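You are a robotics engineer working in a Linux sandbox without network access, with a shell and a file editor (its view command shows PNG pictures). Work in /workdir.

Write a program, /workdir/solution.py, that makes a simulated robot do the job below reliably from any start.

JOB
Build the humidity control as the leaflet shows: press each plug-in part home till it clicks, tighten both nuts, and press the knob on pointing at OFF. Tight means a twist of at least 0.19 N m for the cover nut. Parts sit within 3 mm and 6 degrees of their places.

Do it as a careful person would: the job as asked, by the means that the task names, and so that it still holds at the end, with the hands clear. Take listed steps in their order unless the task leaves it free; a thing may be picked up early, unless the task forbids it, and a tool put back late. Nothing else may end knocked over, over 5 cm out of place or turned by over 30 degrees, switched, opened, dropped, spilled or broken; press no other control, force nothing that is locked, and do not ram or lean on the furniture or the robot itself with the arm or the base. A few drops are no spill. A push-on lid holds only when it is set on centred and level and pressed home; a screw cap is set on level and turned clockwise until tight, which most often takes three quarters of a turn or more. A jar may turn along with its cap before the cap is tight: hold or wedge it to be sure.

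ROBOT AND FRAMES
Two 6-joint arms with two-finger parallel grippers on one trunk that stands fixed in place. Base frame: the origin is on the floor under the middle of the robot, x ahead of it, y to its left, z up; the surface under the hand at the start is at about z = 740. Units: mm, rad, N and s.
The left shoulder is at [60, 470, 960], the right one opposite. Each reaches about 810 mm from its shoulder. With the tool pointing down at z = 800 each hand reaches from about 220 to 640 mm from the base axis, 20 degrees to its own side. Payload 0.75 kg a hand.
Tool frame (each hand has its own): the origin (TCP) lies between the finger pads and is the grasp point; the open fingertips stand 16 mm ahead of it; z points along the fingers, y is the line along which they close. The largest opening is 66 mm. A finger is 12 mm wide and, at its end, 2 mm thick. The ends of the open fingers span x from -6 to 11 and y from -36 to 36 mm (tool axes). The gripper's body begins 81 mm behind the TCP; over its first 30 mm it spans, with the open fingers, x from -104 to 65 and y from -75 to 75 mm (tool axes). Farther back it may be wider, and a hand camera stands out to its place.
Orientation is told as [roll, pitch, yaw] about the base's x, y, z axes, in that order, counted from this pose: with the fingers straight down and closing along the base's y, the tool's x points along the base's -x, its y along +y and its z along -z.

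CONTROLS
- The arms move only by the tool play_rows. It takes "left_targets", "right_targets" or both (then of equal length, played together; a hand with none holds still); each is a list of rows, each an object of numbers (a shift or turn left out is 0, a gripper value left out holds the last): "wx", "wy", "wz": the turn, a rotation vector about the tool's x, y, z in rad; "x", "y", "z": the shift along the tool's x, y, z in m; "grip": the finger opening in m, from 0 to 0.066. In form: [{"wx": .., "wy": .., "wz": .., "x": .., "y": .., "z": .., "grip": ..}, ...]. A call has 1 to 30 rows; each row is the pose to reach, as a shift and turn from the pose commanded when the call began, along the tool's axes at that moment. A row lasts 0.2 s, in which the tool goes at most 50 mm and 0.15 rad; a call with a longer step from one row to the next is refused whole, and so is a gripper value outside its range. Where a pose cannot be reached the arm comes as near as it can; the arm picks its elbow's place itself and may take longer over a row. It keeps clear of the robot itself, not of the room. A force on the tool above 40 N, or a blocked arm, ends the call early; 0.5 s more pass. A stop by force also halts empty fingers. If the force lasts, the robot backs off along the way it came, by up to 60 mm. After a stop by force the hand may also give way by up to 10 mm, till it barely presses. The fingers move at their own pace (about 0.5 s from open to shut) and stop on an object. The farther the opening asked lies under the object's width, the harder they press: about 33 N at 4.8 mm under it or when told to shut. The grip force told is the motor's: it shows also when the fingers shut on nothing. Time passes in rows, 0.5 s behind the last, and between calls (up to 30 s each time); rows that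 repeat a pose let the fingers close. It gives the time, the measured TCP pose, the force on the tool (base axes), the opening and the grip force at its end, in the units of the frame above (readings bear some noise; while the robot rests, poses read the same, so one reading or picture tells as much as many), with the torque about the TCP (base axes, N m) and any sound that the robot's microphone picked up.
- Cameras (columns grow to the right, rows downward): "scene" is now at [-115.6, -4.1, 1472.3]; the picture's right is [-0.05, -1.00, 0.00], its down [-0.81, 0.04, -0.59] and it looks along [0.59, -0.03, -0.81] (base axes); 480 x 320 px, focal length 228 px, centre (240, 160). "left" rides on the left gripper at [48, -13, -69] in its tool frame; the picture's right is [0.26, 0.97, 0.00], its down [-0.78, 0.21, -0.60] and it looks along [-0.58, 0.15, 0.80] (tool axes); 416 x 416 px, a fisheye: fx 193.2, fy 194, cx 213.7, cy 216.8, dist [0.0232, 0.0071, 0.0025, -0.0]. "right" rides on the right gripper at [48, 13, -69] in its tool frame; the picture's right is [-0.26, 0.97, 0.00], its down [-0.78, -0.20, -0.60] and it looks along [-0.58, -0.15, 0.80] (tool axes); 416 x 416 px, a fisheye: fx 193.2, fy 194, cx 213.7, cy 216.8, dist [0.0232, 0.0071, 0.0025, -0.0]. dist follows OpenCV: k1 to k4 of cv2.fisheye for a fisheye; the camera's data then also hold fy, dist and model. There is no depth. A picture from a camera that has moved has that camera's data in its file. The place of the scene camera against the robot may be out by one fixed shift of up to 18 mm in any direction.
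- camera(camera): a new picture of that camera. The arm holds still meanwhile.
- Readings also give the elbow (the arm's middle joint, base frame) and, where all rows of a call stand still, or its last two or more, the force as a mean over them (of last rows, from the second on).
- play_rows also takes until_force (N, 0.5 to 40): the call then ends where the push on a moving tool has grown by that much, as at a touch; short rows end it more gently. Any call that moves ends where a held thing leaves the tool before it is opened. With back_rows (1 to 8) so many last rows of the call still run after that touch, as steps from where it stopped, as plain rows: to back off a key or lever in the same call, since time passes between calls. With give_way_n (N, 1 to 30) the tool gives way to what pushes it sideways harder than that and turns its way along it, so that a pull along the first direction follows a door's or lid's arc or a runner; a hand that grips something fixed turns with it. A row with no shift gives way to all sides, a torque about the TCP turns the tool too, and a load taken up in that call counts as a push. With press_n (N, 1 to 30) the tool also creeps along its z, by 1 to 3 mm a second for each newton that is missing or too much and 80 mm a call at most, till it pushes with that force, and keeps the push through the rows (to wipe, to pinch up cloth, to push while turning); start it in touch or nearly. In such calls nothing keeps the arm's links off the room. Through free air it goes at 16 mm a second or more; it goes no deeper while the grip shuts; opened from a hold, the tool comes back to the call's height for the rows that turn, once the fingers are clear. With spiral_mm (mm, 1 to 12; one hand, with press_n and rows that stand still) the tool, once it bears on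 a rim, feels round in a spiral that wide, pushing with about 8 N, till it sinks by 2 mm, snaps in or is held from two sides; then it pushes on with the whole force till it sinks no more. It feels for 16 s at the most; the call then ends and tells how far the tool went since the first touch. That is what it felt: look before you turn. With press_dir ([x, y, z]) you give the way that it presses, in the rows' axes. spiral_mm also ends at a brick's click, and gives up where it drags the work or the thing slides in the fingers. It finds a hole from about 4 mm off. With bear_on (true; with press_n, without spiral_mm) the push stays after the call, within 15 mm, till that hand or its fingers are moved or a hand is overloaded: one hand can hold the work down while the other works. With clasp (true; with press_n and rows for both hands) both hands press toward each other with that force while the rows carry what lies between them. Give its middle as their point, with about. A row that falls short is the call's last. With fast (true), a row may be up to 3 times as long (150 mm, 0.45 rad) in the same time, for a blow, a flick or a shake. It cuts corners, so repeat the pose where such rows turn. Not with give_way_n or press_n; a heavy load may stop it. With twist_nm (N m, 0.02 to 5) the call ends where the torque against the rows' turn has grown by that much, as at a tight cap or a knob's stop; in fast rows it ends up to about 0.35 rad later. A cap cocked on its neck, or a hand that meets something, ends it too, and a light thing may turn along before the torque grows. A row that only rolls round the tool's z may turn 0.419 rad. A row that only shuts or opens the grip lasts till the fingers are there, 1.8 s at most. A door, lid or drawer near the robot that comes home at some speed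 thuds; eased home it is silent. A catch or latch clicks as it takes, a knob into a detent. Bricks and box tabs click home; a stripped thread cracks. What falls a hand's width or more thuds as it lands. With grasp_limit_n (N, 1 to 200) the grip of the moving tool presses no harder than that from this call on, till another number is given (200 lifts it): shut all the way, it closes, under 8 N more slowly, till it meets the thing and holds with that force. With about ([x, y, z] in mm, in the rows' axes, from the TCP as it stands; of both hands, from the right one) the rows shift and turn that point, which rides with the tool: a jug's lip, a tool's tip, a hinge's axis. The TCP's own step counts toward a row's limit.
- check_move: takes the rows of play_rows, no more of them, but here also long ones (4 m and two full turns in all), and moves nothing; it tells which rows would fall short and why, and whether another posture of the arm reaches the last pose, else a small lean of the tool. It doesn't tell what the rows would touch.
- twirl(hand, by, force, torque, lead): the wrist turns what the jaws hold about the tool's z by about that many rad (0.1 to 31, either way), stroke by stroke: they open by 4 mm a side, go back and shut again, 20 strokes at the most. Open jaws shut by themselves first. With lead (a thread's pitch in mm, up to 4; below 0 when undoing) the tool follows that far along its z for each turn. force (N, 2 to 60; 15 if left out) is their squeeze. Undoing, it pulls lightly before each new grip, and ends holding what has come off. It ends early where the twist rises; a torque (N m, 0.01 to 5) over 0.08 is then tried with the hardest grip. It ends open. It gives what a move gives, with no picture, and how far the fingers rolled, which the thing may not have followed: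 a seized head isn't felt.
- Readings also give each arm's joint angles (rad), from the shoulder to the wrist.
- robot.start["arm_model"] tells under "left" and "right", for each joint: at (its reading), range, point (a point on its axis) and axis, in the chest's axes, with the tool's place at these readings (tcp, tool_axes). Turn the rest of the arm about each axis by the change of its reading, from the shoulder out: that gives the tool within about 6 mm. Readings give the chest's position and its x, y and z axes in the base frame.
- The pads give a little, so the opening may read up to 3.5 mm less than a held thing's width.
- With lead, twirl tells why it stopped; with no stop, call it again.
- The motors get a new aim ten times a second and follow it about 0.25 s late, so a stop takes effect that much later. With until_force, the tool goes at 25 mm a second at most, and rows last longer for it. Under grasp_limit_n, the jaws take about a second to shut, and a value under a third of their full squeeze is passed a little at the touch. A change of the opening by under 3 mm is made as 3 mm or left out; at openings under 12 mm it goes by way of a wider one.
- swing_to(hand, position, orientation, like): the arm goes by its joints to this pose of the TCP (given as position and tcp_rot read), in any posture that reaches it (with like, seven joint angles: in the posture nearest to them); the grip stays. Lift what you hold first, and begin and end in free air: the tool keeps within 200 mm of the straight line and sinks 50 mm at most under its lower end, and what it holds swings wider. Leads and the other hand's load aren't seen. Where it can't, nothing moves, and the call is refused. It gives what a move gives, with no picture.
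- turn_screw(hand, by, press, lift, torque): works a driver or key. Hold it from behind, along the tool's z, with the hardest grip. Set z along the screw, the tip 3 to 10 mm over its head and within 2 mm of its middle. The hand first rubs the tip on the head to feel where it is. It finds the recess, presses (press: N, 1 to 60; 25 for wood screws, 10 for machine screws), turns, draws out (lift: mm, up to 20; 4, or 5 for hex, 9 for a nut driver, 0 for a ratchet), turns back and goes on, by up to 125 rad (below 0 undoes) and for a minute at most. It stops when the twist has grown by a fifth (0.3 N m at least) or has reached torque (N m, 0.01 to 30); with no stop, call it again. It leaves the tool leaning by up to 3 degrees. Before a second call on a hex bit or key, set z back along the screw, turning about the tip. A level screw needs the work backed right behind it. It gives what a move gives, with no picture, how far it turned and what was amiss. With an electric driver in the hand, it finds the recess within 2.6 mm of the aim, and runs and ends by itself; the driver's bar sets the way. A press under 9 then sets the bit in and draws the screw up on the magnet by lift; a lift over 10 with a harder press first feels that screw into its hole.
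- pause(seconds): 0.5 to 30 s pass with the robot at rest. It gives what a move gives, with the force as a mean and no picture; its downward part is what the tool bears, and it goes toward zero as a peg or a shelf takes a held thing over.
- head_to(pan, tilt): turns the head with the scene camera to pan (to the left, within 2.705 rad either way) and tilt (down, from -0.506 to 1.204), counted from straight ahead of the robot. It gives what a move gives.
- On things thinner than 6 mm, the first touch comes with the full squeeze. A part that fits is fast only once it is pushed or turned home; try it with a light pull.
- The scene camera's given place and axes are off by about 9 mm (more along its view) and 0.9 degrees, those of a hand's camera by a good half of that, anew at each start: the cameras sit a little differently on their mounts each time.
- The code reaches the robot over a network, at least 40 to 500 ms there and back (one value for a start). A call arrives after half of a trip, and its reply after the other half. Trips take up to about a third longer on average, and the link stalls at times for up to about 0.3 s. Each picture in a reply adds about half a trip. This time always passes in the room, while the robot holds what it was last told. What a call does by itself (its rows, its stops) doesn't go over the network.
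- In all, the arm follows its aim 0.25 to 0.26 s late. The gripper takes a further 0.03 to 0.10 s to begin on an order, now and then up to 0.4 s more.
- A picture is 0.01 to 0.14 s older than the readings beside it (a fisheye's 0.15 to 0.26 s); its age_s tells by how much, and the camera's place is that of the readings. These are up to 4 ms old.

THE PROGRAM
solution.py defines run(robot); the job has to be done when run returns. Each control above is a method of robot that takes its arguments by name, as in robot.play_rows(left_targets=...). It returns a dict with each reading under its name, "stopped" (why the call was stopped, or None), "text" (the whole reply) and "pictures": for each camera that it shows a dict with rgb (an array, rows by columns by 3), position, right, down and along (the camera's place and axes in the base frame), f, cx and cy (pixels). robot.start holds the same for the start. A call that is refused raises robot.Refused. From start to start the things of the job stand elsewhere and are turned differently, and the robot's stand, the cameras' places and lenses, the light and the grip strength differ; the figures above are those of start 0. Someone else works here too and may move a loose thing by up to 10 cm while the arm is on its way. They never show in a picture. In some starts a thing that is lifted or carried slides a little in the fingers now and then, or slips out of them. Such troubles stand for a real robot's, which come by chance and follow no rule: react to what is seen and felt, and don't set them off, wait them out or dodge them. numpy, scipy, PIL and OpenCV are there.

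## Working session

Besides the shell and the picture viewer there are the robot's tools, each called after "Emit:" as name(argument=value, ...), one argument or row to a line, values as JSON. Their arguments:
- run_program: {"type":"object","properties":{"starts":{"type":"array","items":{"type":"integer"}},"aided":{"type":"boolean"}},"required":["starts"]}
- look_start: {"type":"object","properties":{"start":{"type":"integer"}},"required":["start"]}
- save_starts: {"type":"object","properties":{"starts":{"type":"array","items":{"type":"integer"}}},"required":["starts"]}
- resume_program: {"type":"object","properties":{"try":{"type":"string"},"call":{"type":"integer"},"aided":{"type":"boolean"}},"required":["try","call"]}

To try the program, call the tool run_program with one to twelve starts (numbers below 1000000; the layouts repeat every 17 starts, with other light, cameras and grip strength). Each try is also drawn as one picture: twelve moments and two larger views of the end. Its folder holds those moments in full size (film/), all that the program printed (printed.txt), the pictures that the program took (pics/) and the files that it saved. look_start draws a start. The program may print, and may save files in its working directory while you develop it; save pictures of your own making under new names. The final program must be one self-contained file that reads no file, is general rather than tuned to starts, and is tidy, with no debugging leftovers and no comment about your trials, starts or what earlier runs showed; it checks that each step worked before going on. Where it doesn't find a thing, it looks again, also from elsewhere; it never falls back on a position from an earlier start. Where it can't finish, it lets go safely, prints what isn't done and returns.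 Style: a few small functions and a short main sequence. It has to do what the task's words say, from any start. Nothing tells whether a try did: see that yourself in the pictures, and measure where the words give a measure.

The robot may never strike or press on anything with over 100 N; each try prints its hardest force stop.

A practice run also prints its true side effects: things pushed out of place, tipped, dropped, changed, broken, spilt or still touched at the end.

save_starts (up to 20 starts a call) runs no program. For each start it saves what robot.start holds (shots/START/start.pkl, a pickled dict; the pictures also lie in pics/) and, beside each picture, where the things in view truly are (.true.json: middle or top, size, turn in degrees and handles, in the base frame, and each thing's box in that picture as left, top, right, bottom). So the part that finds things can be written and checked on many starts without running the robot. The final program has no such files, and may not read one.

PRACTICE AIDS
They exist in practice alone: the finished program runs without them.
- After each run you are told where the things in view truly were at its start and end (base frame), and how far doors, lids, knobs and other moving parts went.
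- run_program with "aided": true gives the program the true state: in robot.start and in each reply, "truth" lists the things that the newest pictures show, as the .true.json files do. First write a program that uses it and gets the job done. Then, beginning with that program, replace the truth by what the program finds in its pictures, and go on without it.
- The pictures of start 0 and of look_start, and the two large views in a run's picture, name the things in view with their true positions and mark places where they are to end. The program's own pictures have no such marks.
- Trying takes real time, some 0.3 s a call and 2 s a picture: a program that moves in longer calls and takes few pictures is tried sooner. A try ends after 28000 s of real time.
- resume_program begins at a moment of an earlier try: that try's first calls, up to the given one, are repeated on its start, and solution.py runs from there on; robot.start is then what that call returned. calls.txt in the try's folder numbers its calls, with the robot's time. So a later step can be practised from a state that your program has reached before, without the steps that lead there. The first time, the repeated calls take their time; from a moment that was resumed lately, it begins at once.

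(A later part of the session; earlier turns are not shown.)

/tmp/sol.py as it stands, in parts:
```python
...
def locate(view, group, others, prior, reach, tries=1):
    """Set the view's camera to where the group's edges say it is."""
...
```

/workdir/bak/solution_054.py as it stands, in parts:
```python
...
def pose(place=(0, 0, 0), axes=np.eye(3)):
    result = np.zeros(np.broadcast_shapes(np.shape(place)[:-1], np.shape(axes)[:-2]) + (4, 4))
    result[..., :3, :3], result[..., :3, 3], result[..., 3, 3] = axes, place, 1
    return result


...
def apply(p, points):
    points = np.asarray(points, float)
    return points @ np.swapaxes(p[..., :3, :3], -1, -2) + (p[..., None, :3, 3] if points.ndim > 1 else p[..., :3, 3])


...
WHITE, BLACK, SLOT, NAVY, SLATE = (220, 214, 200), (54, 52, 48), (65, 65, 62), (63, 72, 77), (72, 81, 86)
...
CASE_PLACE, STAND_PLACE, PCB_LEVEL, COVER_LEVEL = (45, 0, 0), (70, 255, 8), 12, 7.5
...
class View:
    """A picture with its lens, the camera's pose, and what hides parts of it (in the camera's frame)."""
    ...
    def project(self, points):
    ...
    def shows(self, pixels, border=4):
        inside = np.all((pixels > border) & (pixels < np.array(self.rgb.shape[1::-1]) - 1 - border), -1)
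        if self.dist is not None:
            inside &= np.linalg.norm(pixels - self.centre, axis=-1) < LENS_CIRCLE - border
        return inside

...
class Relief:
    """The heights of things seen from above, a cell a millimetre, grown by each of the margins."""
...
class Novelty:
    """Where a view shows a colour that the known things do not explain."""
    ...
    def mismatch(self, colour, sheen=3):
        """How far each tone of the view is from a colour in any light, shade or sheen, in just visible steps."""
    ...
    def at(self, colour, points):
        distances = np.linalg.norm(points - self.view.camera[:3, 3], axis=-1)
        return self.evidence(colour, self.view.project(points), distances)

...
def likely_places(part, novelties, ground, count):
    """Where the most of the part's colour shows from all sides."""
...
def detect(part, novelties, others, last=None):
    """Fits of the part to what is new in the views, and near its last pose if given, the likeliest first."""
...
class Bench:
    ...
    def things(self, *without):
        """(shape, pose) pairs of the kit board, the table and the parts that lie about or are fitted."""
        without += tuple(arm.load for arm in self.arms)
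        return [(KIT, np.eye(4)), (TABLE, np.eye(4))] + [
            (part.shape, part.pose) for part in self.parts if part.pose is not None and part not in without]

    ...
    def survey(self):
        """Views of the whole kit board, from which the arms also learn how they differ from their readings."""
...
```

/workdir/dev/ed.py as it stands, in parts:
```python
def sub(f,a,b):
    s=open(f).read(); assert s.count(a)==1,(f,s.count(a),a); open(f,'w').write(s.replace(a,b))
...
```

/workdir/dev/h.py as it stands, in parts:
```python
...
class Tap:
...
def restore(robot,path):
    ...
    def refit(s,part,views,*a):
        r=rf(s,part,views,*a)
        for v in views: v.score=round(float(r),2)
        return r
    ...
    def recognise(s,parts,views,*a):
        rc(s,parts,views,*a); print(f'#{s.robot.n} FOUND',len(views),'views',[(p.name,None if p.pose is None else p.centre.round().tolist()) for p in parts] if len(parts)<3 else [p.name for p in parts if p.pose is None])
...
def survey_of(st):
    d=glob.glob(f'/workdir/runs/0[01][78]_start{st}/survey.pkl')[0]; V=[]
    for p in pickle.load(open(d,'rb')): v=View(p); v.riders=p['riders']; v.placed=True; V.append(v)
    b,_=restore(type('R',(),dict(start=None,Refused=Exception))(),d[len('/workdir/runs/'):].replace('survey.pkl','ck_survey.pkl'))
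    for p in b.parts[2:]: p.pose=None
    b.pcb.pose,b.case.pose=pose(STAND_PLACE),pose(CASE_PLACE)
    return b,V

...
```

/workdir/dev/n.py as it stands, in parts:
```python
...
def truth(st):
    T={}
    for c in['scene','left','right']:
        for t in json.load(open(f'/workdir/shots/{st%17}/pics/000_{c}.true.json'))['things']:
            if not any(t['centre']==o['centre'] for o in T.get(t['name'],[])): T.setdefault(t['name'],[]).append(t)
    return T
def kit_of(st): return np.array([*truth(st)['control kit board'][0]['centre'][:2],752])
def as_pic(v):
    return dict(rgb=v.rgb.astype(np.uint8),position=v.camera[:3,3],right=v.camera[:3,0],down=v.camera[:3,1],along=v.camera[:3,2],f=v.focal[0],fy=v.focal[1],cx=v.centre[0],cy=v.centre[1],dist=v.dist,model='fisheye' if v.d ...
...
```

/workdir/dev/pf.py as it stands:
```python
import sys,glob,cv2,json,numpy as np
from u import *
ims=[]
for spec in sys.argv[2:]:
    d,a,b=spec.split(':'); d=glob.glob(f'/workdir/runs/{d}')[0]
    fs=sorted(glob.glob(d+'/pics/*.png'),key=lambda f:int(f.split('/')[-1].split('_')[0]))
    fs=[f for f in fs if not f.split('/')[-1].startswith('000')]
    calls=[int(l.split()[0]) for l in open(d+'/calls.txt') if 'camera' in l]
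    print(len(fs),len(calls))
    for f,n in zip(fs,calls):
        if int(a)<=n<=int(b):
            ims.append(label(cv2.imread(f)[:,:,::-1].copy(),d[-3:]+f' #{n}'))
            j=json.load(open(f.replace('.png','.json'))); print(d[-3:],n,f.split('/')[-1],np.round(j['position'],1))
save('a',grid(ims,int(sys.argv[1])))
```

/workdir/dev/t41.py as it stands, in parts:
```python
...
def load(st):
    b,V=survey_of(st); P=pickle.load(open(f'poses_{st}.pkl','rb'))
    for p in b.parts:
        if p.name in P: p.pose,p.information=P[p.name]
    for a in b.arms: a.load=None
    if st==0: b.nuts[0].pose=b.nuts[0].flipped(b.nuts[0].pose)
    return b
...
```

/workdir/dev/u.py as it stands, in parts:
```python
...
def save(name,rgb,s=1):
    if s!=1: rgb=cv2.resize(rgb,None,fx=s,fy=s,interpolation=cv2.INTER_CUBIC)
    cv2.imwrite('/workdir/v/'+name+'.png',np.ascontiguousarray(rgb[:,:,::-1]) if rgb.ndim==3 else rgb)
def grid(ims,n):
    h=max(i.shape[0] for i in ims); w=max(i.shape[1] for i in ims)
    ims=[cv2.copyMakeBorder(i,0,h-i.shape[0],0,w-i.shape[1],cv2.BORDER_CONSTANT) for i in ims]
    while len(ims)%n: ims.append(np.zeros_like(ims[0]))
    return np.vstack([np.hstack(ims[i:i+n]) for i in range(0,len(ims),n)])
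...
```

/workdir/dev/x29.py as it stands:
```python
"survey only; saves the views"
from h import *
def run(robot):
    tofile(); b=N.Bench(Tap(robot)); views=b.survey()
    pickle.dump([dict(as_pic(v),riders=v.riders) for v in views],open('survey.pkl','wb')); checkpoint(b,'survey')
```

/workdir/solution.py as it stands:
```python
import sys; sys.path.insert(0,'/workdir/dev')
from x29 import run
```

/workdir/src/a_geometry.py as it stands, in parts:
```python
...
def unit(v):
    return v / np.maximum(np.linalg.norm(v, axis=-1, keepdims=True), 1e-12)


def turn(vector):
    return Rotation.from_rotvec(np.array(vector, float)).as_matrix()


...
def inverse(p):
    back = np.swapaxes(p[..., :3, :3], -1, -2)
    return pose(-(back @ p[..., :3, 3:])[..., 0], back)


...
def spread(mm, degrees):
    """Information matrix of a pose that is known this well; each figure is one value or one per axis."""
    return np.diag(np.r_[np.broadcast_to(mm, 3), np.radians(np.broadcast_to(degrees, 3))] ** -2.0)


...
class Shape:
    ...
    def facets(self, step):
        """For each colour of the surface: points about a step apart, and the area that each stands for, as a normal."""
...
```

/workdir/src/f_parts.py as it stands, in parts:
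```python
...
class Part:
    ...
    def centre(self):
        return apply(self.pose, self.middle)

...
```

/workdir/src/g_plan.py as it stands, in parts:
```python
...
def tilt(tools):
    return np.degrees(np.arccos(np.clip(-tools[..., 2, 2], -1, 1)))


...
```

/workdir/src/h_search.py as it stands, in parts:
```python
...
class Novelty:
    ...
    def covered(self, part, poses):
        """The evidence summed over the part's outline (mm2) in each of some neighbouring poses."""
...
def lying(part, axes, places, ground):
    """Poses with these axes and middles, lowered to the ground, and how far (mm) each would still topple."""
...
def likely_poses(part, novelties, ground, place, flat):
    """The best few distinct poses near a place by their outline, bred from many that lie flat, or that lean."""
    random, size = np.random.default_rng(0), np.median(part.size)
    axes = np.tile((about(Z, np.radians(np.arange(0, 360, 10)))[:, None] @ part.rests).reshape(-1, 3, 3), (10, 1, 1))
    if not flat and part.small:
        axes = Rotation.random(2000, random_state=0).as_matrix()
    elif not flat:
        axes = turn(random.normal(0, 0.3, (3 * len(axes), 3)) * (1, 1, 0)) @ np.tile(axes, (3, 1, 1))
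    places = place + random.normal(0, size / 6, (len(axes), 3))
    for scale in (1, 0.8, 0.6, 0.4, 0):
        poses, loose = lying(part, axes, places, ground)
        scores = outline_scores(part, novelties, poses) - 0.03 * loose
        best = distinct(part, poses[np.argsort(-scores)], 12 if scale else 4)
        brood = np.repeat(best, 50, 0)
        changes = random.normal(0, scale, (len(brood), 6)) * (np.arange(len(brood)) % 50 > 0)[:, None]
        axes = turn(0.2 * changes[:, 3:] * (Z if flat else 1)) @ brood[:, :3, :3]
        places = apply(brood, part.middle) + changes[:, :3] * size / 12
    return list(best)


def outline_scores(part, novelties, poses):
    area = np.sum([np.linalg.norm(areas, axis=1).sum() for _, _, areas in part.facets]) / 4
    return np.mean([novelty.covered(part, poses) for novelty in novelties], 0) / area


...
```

Emit:
run_program(
  starts=[510],
)

```text
start 510: the program ran to its end; ended at 79 s after 46 calls; force stops 0; side effects: none; picture: runs/055_start510/film.png
truly, at the start (base frame, mm): circuit board middle [540.0, 295.0, 796.0], turned -90.0 degrees; control cover middle [599.0, -290.0, 781.0], turned 6.0 degrees; plug-in relay middle [330.0, 274.0, 763.0], turned 74.0 degrees; plug-in relay middle [403.0, 250.0, 763.0], turned 20.0 degrees; purple fuse middle [375.0, 185.0, 764.0], turned -90.0 degrees; red fuse middle [416.0, 403.0, 756.0], turned 2.0 degrees; humidity sensor middle [392.0, -7.0, 759.0], turned -146.0 degrees; green terminal plug middle [320.0, -180.0, 758.0], turned -120.0 degrees; orange terminal plug middle [340.0, -30.0, 758.0], turned 19.0 degrees; blue terminal plug middle [409.0, -249.0, 758.0], turned -117.0 degrees; grey terminal plug middle [404.0, -98.0, 758.0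], turned 60.0 degrees; cover nut middle [424.0, -318.0, 758.0], turned 8.0 degrees; cover nut middle [276.0, -300.0, 746.0], turned 165.0 degrees; control knob middle [358.0, 70.0, 762.0], turned -96.0 degrees; control kit board middle [470.0, 40.0, 750.0], turned -90.0 degrees; control case middle [515.0, 40.0, 787.0], turned -90.0 degrees
truly, at the end (base frame, mm): circuit board middle [540.0, 295.0, 796.0], turned -90.0 degrees; control cover middle [599.0, -290.0, 781.0], turned 6.0 degrees; plug-in relay middle [330.0, 274.0, 763.0], turned 74.0 degrees; plug-in relay middle [403.0, 250.0, 763.0], turned 20.0 degrees; purple fuse middle [375.0, 185.0, 764.0], turned -90.0 degrees; red fuse middle [416.0, 403.0, 756.0], turned 2.0 degrees; humidity sensor middle [392.0, -7.0, 759.0], turned -146.0 degrees; green terminal plug middle [320.0, -180.0, 758.0], turned -120.0 degrees; orange terminal plug middle [340.0, -30.0, 758.0], turned 19.0 degrees; blue terminal plug middle [409.0, -249.0, 758.0], turned -117.0 degrees; grey terminal plug middle [404.0, -98.0, 758.0], turned 60.0 degrees; cover nut middle [424.0, -318.0, 758.0], turned 8.0 degrees; cover nut middle [276.0, -300.0, 746.0], turned 165.0 degrees; control knob middle [358.0, 70.0, 762.0], turned -96.0 degrees; control kit board middle [470.0, 40.0, 750.0], turned -90.0 degrees; control case middle [515.0, 40.0, 787.0], turned -90.0 degrees
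```

```bash
cd /workdir && cp bak/solution_054.py solution.py && cd dev && cat > t90.py <<'E'
from h import *
def survey_at(d):
    V=[]
    for p in pickle.load(open(f'/workdir/runs/{d}/survey.pkl','rb')): v=View(p); v.riders=p['riders']; v.placed=True; V.append(v)
    b,_=restore(type('R',(),dict(start=None,Refused=Exception))(),d+'/ck_survey.pkl')
    for p in b.parts[2:]: p.pose=None
    b.pcb.pose,b.case.pose=pose(STAND_PLACE),pose(CASE_PLACE)
    return b,V
if __name__=='__main__':
    b,V=survey_at('055_start510'); print(len(V))
    b.recognise([b.cover],V)
    loose=[b.knob,*b.plug_ins,*b.nuts]
    nov=[Novelty(v,b.things(*loose)) for v in V]
    c=np.array([358-470,70-40,10.]); g=Relief(b.things(b.knob))
    print('places',list(likely_places(b.knob,nov,g,3)))
    for n in nov:
        px=n.view.project((c+[3,3,9.8])[None]); 
        if n.view.shows(px)[0]:
            col,row=np.int32(px[0]+.5)
            print(px.round(),'rgb',n.view.smooth[row,col].round(),'gain',n.gain,'exp',n.expected[row,col].round(1),'mis',n.mismatch(SLATE)[n.index[row,col]].round(1),n.at(SLATE,c[None]))
    for f in detect(b.knob,nov,b.things(b.knob)): print(round(f.score,2),round(f.merit,2),apply(f.pose,b.knob.middle).round(1),f.pose[2,:3].round(2))
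E
python t90.py
```

```text
14
places [array([-112.  ,   28.  ,   12.24]), array([ -68.  , -136.  ,   12.24]), array([  80.  , -348.  ,   70.36])]
[[185. 107.]] rgb [128. 130. 121.] gain [1.04 1.   0.9 ] exp 4.8 mis 0.6 (array([1.]), array([ True]))
[[76. 79.]] rgb [92. 95. 90.] gain [1.02 0.99 0.91] exp 5.3 mis 0.2 (array([1.]), array([ True]))
[[347. 184.]] rgb [103. 103.  97.] gain [1.06 1.02 0.93] exp 4.3 mis 0.7 (array([1.]), array([ True]))
[[273. 130.]] rgb [100. 106. 102.] gain [0.94 0.92 0.85] exp 5.5 mis 0.4 (array([1.]), array([ True]))
[[ 43. 125.]] rgb [147. 150. 143.] gain [1.16 1.14 1.08] exp 4.1 mis 1.9 (array([1.]), array([ True]))
0.87 1.17 [-111.9   29.8   10. ] [0. 0. 1.]
0.52 0.82 [-111.7   29.6   10.1] [0.13 0.98 0.13]
0.46 0.79 [-111.7   29.1   10.6] [ 0.1   0.98 -0.16]
0.54 0.79 [-112.    29.3    9.2] [0.32 0.9  0.3 ]
0.46 0.79 [-112.1   29.3    9.8] [ 0.    0.99 -0.12]
0.45 0.74 [-112.2   29.3   10.4] [ 0.15 -0.97  0.21]
0.41 0.69 [-111.8   29.3   10.3] [-0.96 -0.28 -0.09]
0.42 0.68 [-112.3   29.6   10. ] [-0.2  -0.97 -0.11]
```

```bash
cd /workdir/dev && python pf.py 6 054_start510:47:175 | awk '{printf "%s:%s ",$2,$3}'; python - <<'E'
import cv2; im=cv2.imread('/workdir/v/a.png'); print(im.shape); cv2.imwrite('/workdir/v/a.png',cv2.resize(im,None,fx=0.7,fy=0.7,interpolation=cv2.INTER_AREA))
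E
```

```text
226: 50:062_left.png 53:066_left.png 56:069_left.png 59:073_left.png 62:077_left.png 65:080_left.png 68:084_left.png 72:089_right.png 75:092_right.png 78:096_right.png 81:099_right.png 84:103_right.png 87:106_right.png 90:109_right.png 96:116_left.png 99:120_left.png 102:123_left.png 105:126_left.png 108:130_left.png 111:133_left.png 114:136_left.png 118:141_right.png 121:144_right.png 124:148_right.png 127:151_right.png 130:154_right.png 133:158_right.png 136:161_right.png 142:168_left.png 145:171_left.png 148:175_left.png 151:178_left.png 154:181_left.png 157:184_left.png 160:188_left.png 164:192_right.png 167:195_right.png 170:199_right.png 173:202_right.png (2912, 2496, 3)
```

View /workdir/v/a.png

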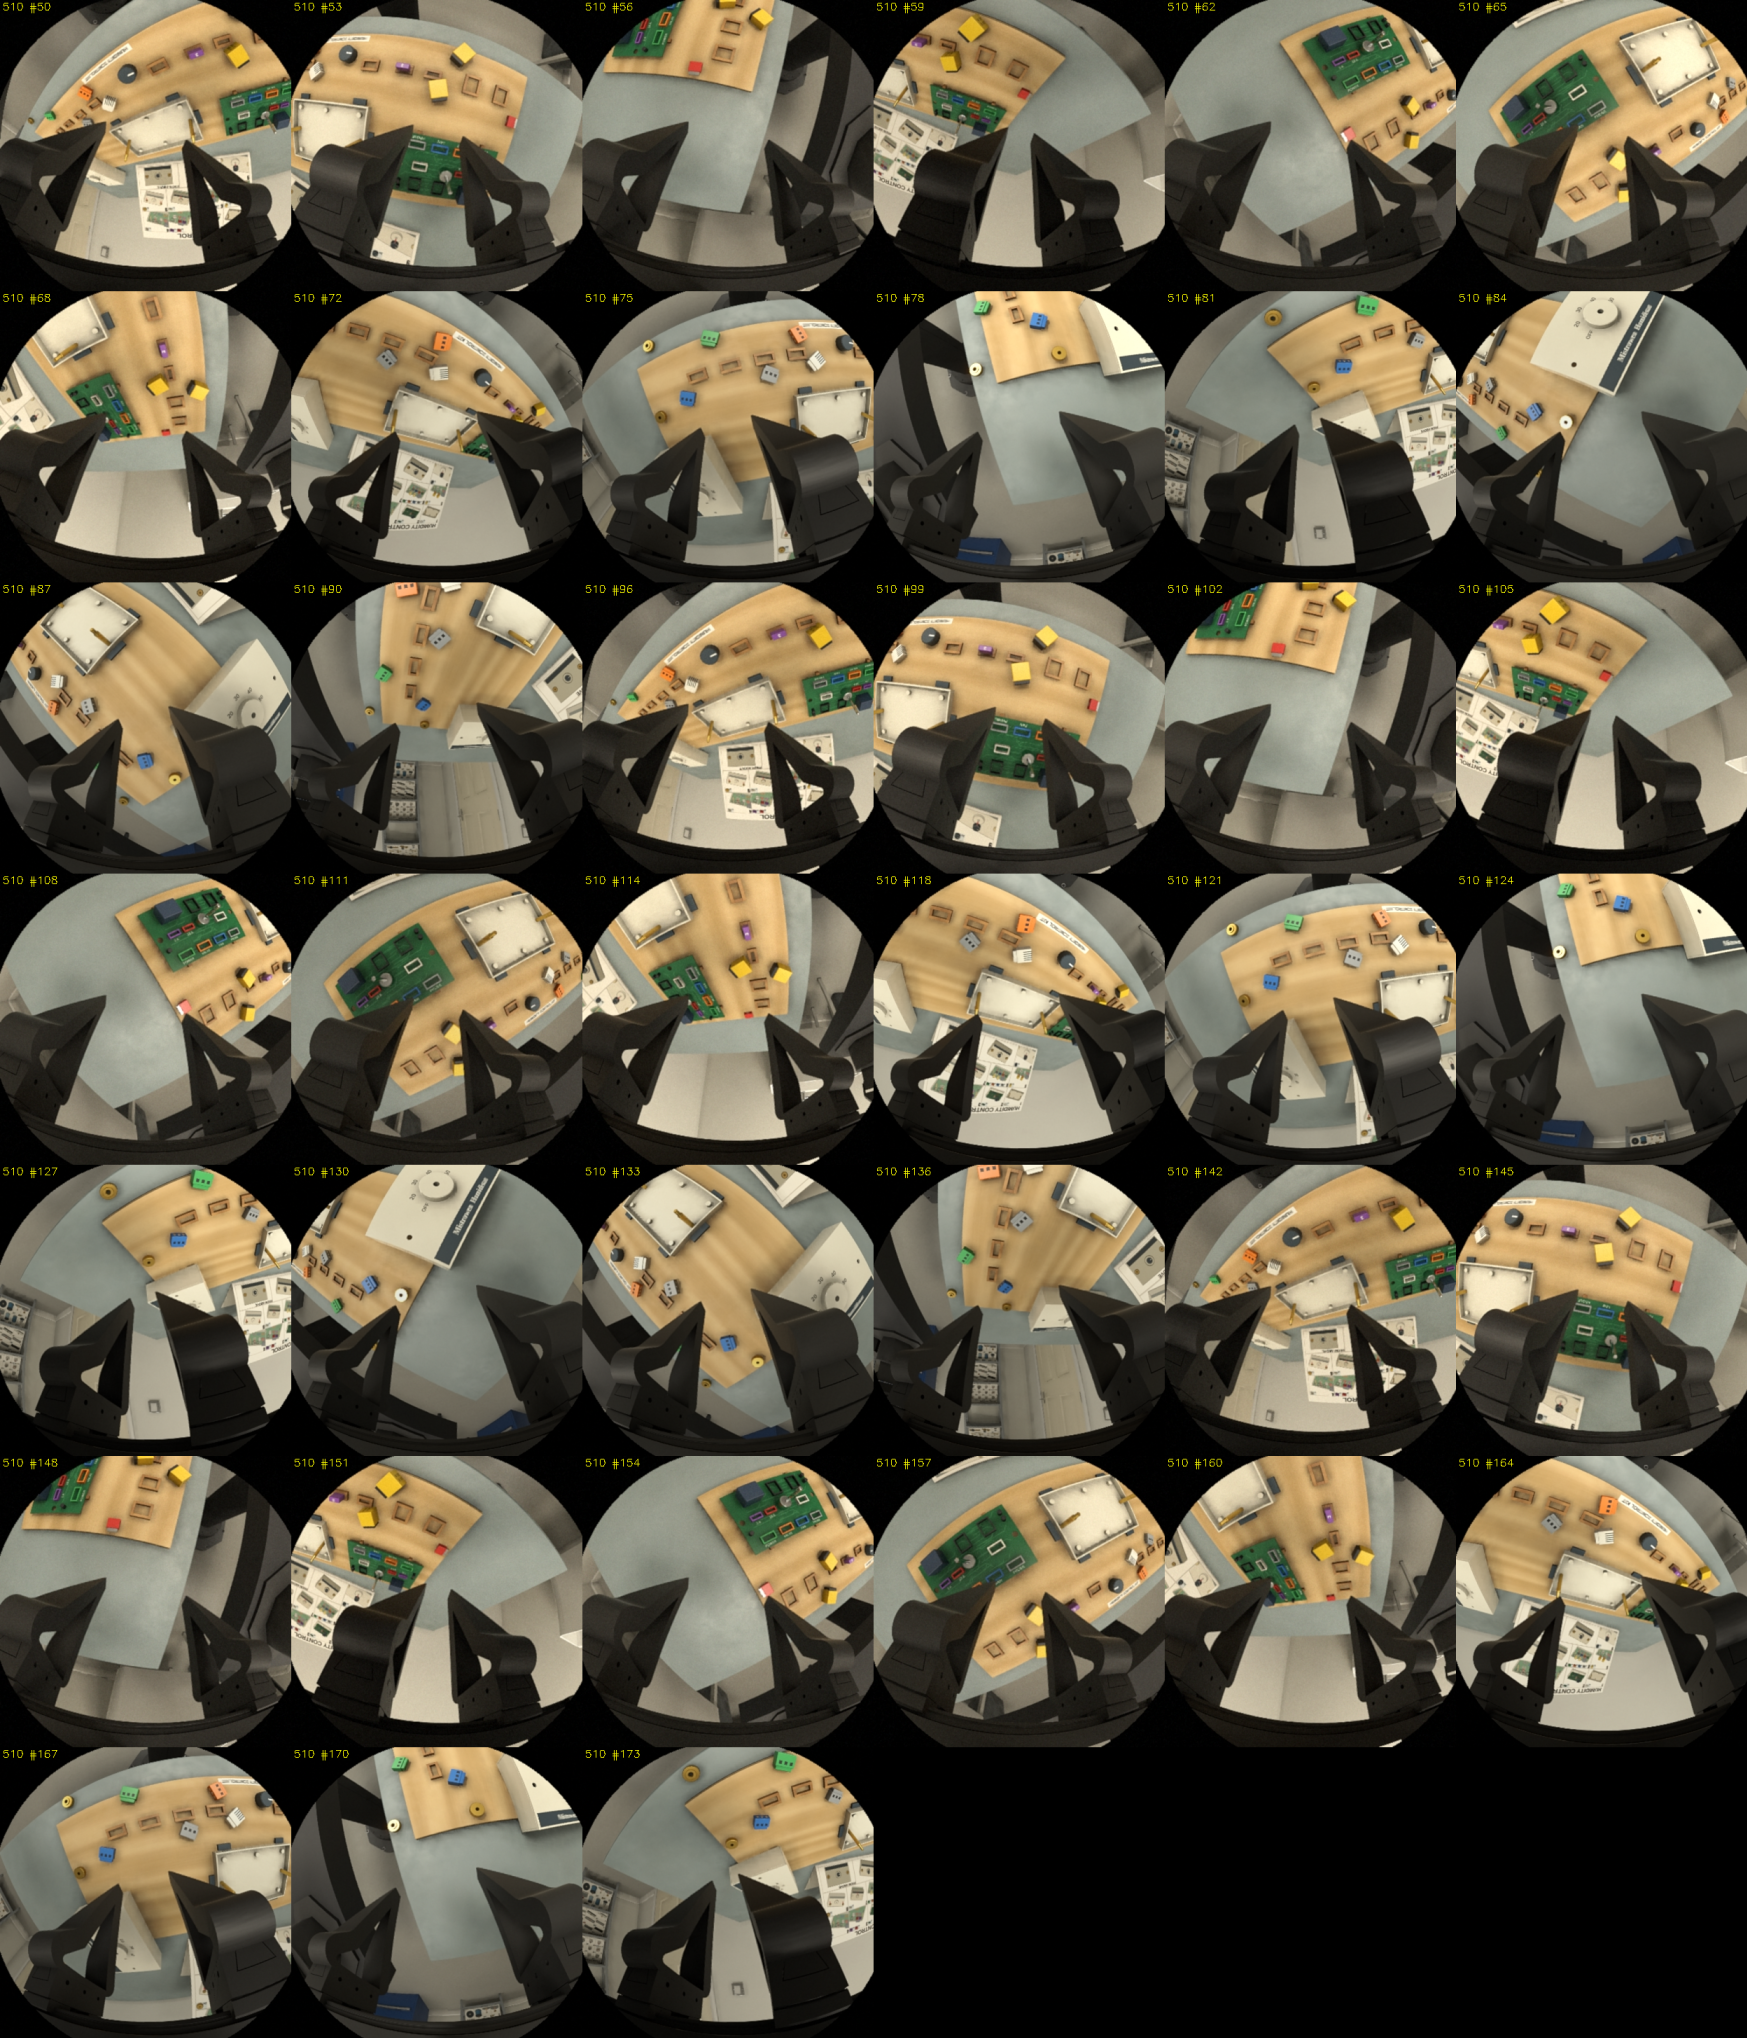

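```bash
cd /workdir/dev && cat > t91.py <<'E'
from t90 import *
def pics(d):
    fs=sorted(glob.glob(f'/workdir/runs/{d}/pics/*.png'),key=lambda f:int(f.split('/')[-1].split('_')[0]))
    return [f for f in fs if not f.split('/')[-1].startswith('000')]
def asview(f):
    j=json.load(open(f.replace('.png','.json'))); j['rgb']=cv2.imread(f)[:,:,::-1]; return View(j)
b,V=survey_at('055_start510'); ref=[asview(f) for f in pics('055_start510')]; F=pics('054_start510')
out=[]
for s in range(4):
    W=[]
    for k in range(14):
        v=asview(F[14*s+k]); v.camera=V[k].camera@inverse(ref[k].camera)@v.camera; v.riders=V[k].riders
        kit,*others=b.things(b.case,b.pcb)
        f=locate(v,[kit,(b.case.shape,b.case.pose),(b.pcb.shape,b.pcb.pose)],others,spread(2,0.5),10,3); v.placed=True; W.append(v)
    out.append([dict(as_pic(v),riders=v.riders) for v in W])
pickle.dump(out,open('/tmp/s510.pkl','wb'))
E
python t91.py; cat > t92.py <<'E'
from t90 import *
for S in pickle.load(open('/tmp/s510.pkl','rb')):
    b,_=survey_at('055_start510'); V=[]
    for p in S: v=View(p); v.riders=p['riders']; v.placed=True; V.append(v)
    b.refit(b.pcb,V,spread((2,2,0.1),(0.05,0.05,1))); b.recognise([b.cover],V); print('cover',b.cover.centre.round(1),b.cover.pose[2,:3].round(2))
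    loose=[b.knob,*b.plug_ins,*b.nuts]
    nov=[Novelty(v,b.things(*loose)) for v in V]; g=Relief(b.things(b.knob))
    print('places',list(likely_places(b.knob,nov,g,3)))
    for f in detect(b.knob,nov,b.things(b.knob))[:3]: print(round(f.score,2),round(f.merit,2),apply(f.pose,b.knob.middle).round(1),f.pose[2,:3].round(2))
E
python t92.py
```

```text
cover [ 129.3 -330.1   28.5] [0.06 0.05 1.  ]
places [array([-112.  ,   28.  ,   12.24]), array([ -68.  , -136.  ,   12.24]), array([  76.  , -348.  ,   70.13])]
0.47 0.78 [-111.7   29.7   10.4] [0.12 0.99 0.11]
0.44 0.76 [-112.    29.1   10.7] [ 0.04  0.97 -0.25]
0.43 0.75 [-112.1   30.6   10.7] [0.08 0.99 0.11]
cover [ 129.  -330.1   28.4] [0.06 0.05 1.  ]
places [array([-112.  ,   28.  ,   12.24]), array([ -68.  , -136.  ,   12.24]), array([  76.  , -348.  ,   70.26])]
0.47 0.78 [-111.9   29.7   10.3] [0.13 0.98 0.14]
0.49 0.75 [-112.2   30.1   10.2] [0.08 0.99 0.14]
0.41 0.73 [-112.6   30.5   10.8] [-0.06  1.   -0.04]
cover [ 128.9 -330.1   28.5] [0.06 0.05 1.  ]
places [array([-112.  ,   28.  ,   12.24]), array([ -68.  , -136.  ,   12.24]), array([  80.  , -348.  ,   70.28])]
0.5 0.8 [-112.2   29.4    9.8] [0.14 0.95 0.27]
0.43 0.76 [-111.5   29.1   10. ] [ 0.09  0.98 -0.19]
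0.42 0.74 [-112.9   30.8   11.1] [-0.02  1.    0.02]
cover [ 129.  -330.2   28.4] [0.06 0.05 1.  ]
places [array([-112.  ,   28.  ,   12.24]), array([ -68.  , -136.  ,   12.24]), array([  68.  , -352.  ,   70.09])]
0.88 1.19 [-112.    29.9   10. ] [0. 0. 1.]
0.53 0.78 [-111.9   29.     8.7] [0.17 0.97 0.19]
0.46 0.78 [-112.1   29.3    9.7] [-0.05  0.99 -0.13]
```

```bash
cd /workdir/dev && cat > t93.py <<'E'
from t90 import *
for S in pickle.load(open('/tmp/s510.pkl','rb'))[:4:3]:
    b,_=survey_at('055_start510'); V=[]
    for p in S: v=View(p); v.riders=p['riders']; v.placed=True; V.append(v)
    loose=[b.knob,*b.plug_ins,*b.nuts]; part=b.knob
    nov=[Novelty(v,b.things(*loose)) for v in V]; g=Relief(b.things(b.knob)); place=np.array([-112,28,12.2])
    near = sorted((n for n in nov if n.at(part.colour, place + 6 * Z)[1]),key=lambda n: np.linalg.norm(n.view.camera[:3, 3] - place))[:5]
    tr=pose((-112,29.9,0),turn(Z*np.radians(np.arange(0,360,30))[:,None])); print('true',outline_scores(part,near,tr), 'loose',lying(part,tr[:,:3,:3],apply(tr,part.middle),g)[1])
    for flat in (True,False):
        P=np.array(likely_poses(part,near,g,place,flat)); print(outline_scores(part,near,P),P[:,2,2].round(2))
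    ims=[]
    for n in near:
        px=np.int32(n.view.project(place)); m=n.maps[SLATE]; sl=np.s_[px[1]-25:px[1]+25,px[0]-25:px[0]+25]
        ims+=[cv2.resize(np.uint8(n.view.rgb[sl]),(250,250),interpolation=0),cv2.resize(np.uint8(m[sl].astype(int)+128)[...,None].repeat(3,2),(250,250),interpolation=0)]
    save('a',grid(ims[::2]+ims[1::2],len(near)))
print([(c,len(p),np.linalg.norm(a,axis=1).sum()) for c,p,a in part.facets])
E
python t93.py; grep -n -A22 "def facets" ../src/a_geometry.py
```

```text
true [0.47 0.44 0.43 0.42 0.45 0.44 0.44 0.45 0.43 0.42 0.43 0.43] loose [0. 0. 0. 0. 0. 0. 0. 0. 0. 0. 0. 0.]
[0.52 0.5  0.48 0.48] [0. 0. 0. 0.]
[0.51 0.5  0.48 0.47] [-0.   -0.    0.01  0.02]
true [0.49 0.43 0.44 0.41 0.44 0.44 0.42 0.44 0.43 0.4  0.43 0.44] loose [0. 0. 0. 0. 0. 0. 0. 0. 0. 0. 0. 0.]
[0.49 0.49 0.48 0.47] [0. 0. 1. 0.]
[0.47 0.47 0.47 0.46] [ 0.    0.02 -0.01 -0.01]
[((72, 81, 86), 211, np.float32(3463.0273)), ((220, 214, 200), 3, np.float32(59.59837))]
177:    def facets(self, step):
178-        """For each colour of the surface: points about a step apart, and the area that each stands for, as a normal."""
179-        low, high, found = self.corners.min(0), self.corners.max(0), []
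180-        counts = np.ceil((high - low) / step).astype(int)
181-        cells = low + (np.indices(counts).reshape(3, -1).T + 0.5) * (high - low) / counts
182-        for axis, side in itertools.product(range(3), (-1, 1)):
183-            origin = (low + high) / 2 + side * 3000 * np.eye(3)[axis]
184-            rays = unit(cells[cells[:, axis] == cells[0, axis]] - origin)
185-            depth, colour, normal = self.cast(origin, rays)
186-            area = np.prod(np.delete((high - low) / counts, axis)) * np.abs(normal[:, [axis]])
187-            points = origin + rays * np.minimum(depth, 1e4)[:, None]
188-            found.append(np.c_[colour, points, normal * area][np.isfinite(depth)])
189-        colours, points, areas = np.split(np.float32(np.vstack(found)), 3, 1)
190-        return [(tuple(c), points[np.all(colours == c, 1)], areas[np.all(colours == c, 1)])
191-                for c in np.unique(colours, axis=0).astype(int).tolist() if tuple(c) != SLOT]
192-
193-
194-def cast(things, origin, rays):
195-    """Distance, colour, normal and index of the first of the (shape, pose) pairs that each ray meets."""
196-    depth, owner = np.full(len(rays), np.inf), np.full(len(rays), -1)
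197-    colour, normal = np.zeros((len(rays), 3)), np.zeros((len(rays), 3))
198-    for i, (shape, at) in enumerate(things):
199-        d, c, n = shape.cast(apply(inverse(at), origin), rays @ at[:3, :3])
```

View /workdir/v/a.png

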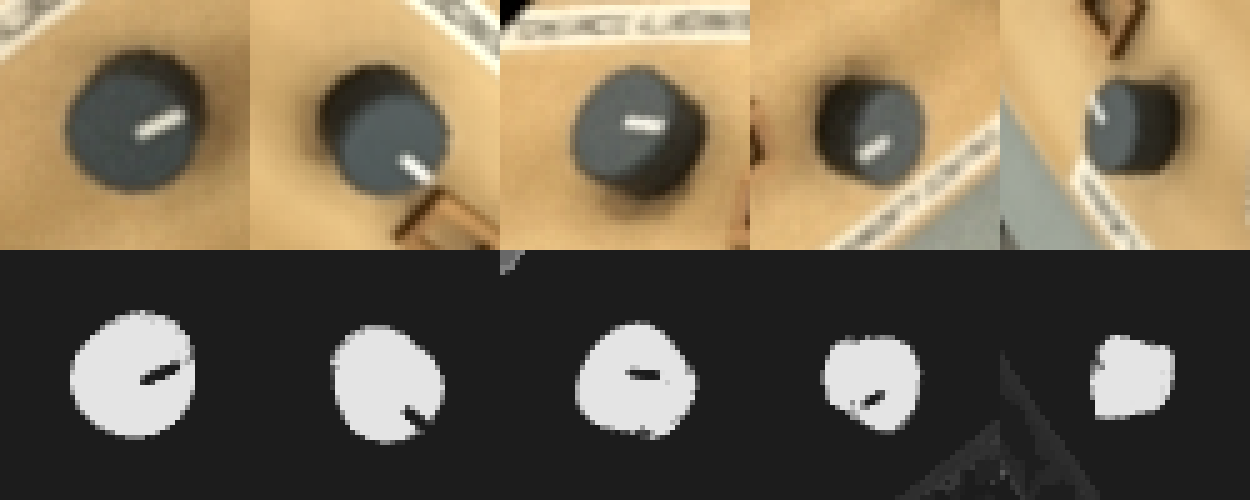

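```bash
cd /workdir/dev && cat >> t93.py <<'E'
ims=[]; at=tr[0]; col,pts,ar=part.facets[0]
for n in near:
    px=np.int32(n.view.project(place)); m=n.maps[SLATE]; sl=np.s_[px[1]-25:px[1]+25,px[0]-25:px[0]+25]
    im=cv2.resize(np.uint8(m[sl].astype(int)+128)[...,None].repeat(3,2),(300,300),interpolation=0)
    W=apply(at,pts); sight=unit(W-n.view.camera[:3,3]); w=np.maximum(-np.sum(sight*(ar@at[:3,:3].T),1),0)
    ev,seen=n.at(SLATE,W)
    print(n.covered(part,at[None]),w.sum(),(w*ev).sum(),(w*seen).sum())
    for p,k,s in zip(n.view.project(W),w,seen):
        if k>0: cv2.circle(im,tuple(np.int32((p-px+25.5)*6)),2,(255,0,255) if s else (0,160,0),-1)
    ims.append(im)
save('a',grid(ims,5))
E
python t93.py | tail -5
```

```text
[468.02] 827.0338408718251 384.7310334670091 827.0338408718251
[457.85] 880.8265126891696 386.9271931720458 880.8265126891696
[401.9] 886.0531976968898 347.32178643995155 886.0531976968898
[410.88] 878.8723639950251 389.0975386430293 878.8723639950251
[404.42] 874.930247855452 305.0767309792936 874.930247855452
```

View /workdir/v/a.png

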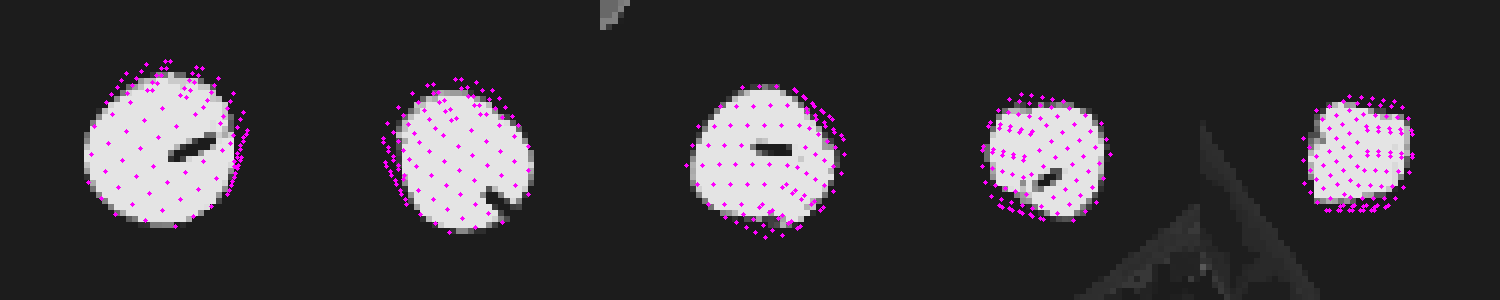

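```bash
cd /workdir/dev && cat > /tmp/e1.py <<'E'
from ed import *
sub(H,'''        places = apply(brood, part.middle) + changes[:, :3] * size / 12
    return list(best)
''','''        places = apply(brood, part.middle) + changes[:, :3] * size / 12
    standing, _ = lying(part, np.eye(3)[None], apply(best[:1], part.middle), ground)
    return [*best, *standing] if flat and part.round else list(best)  # a round outline hardly tells how the part lies
''')
E
cat ed.py; PYTHONPATH=. python /tmp/e1.py; python t92.py | grep -A1 places | grep -v -E "places|--"; cat t71.py
```

```text
def sub(f,a,b):
    s=open(f).read(); assert s.count(a)==1,(f,s.count(a),a); open(f,'w').write(s.replace(a,b))
def between(f,a,b,new):
    s=open(f).read(); i=s.index(a); j=s.index(b,i) if b else len(s); open(f,'w').write(s[:i]+new+s[j:])
A,B,C,D,E,F,G,H,I,J,K=[f'/workdir/src/{n}.py' for n in 'a_geometry b_models c_vision d_kinematics e_arm f_parts g_plan h_search i_bench j_moves k_job'.split()]
0.88 1.16 [-112.    29.9   10. ] [0. 0. 1.]
0.87 1.15 [-112.   30.   10.] [0. 0. 1.]
0.88 1.17 [-112.    29.9   10.1] [0. 0. 1.]
0.88 1.19 [-112.    29.9   10. ] [0. 0. 1.]
from h import *
for st in map(int,sys.argv[1:]):
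    try: b,V=survey_of(st)
    except IndexError: print(st,'none'); continue
    t=truth(st)['control knob'][0]
    b.recognise([b.cover],V); b.recognise([b.knob],V); p=b.knob
    if p.pose is None: print(st,'not found'); continue
    out=[[None if (c:=pointer_light(at,[v])[1]) is None else round(float(c),2) for v in V] for at in (p.pose,p.flipped(p.pose))]
    print(st,'truth tilt',t['tilt'],'yaw',t['yaw'],'found up',p.pose[2,2].round(2),'yaw',np.degrees(heading(p.pose[:3,1])).round(),[[c for c in o if c] for o in out])
```

```bash
cd /workdir/dev && cat > t94.py <<'E'
from h import *
for st in map(int,sys.argv[1:]):
    b,V=survey_of(st); T=truth(st); k=kit_of(st)
    b.recognise([b.cover],V); b.recognise([b.knob,*b.nuts],V); s=f'{st:2}'
    for p in [b.knob,*b.nuts]:
        if p.pose is None: s+=f' | {p.name} NONE'; continue
        t=min(T['control knob' if p is b.knob else 'cover nut'],key=lambda t:np.linalg.norm(t['centre']-k-p.centre))
        s+=f" | {p.name[:5]} err {np.linalg.norm(t['centre']-k-p.centre):.1f} tilt {t['tilt']:3}/{180-tilt(p.pose):3.0f}"
    print(s,flush=True)
E
(python t94.py 0 1 2 3 4 5 6 7 8 > /tmp/r1 2>&1 &  python t94.py 9 10 11 12 13 14 15 16 > /tmp/r2 2>&1; wait); cat /tmp/r1 /tmp/r2
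```

```text
 0 | knob err 0.2 tilt   0/  0 | left  err 0.9 tilt 180/180 | right err 0.6 tilt   0/  0
 1 | knob err 0.1 tilt   0/  0 | left  err 0.6 tilt   0/  0 | right err 0.9 tilt   0/  0
 2 | knob err 0.1 tilt   0/  0 | left  err 0.6 tilt   0/  0 | right err 0.9 tilt   0/  0
 3 | knob err 0.2 tilt   0/  0 | left  err 0.7 tilt   0/  0 | right err 0.6 tilt  33/ 32
 4 | knob err 0.2 tilt   0/  0 | left  err 0.5 tilt   0/  0 | right err 0.7 tilt   0/  0
 5 | knob err 0.3 tilt   0/  0 | left  err 1.0 tilt   0/  0 | right err 0.8 tilt   0/  0
 6 | knob err 0.2 tilt   0/  0 | left  err 0.6 tilt   0/  0 | right err 0.8 tilt   0/  0
 7 | knob err 0.2 tilt   0/  0 | left  err 0.7 tilt   0/  0 | right err 0.7 tilt   0/  0
 8 | knob err 0.2 tilt   0/  0 | left  err 0.7 tilt   0/  0 | right err 0.4 tilt  90/ 90
 9 | knob err 0.3 tilt   0/  0 | left  err 208.8 tilt   0/  0 | right err 0.7 tilt   0/  0
10 | knob err 0.2 tilt   0/  0 | left  err 0.7 tilt   0/  0 | right err 0.8 tilt   0/  0
11 | knob err 0.3 tilt   0/  0 | left  err 0.9 tilt   0/  0 | right err 0.8 tilt   0/  0
12 | knob err 0.1 tilt   0/  0 | left  err 0.6 tilt   0/  0 | right err 0.6 tilt   0/  0
13 | knob err 0.2 tilt   0/  0 | left  err 0.7 tilt   0/  0 | right err 0.8 tilt   0/  0
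14 | knob err 0.1 tilt   0/  0 | left  err 0.7 tilt   0/  0 | right err 0.1 tilt  34/ 33
15 | knob err 0.1 tilt   0/  0 | left  err 0.7 tilt   0/  0 | right err 0.6 tilt   0/  0
16 | knob err 0.2 tilt   0/  0 | left  err 1.4 tilt  20/ 16 | right err 1.0 tilt   0/  0
```

```bash
cd /workdir && cmp solution.py bak/solution_054.py && echo "solution.py = validated 054" ; diff -r bak/src_w11a src; cd dev && python - <<'E'
from h import *
print([t['centre'] for t in truth(9)['cover nut']])
E
ls ../runs | tail -3
```

```text
solution.py = validated 054
diff -r bak/src_w11a/h_search.py src/h_search.py
128c128,129
<     return list(best)
---
>     standing, _ = lying(part, np.eye(3)[None], apply(best[:1], part.middle), ground)
>     return [*best, *standing] if flat and part.round else list(best)  # a round outline hardly tells how the part lies
[[311.0, -314.0, 758.0]]
054_start526
054_start539
055_start510
```

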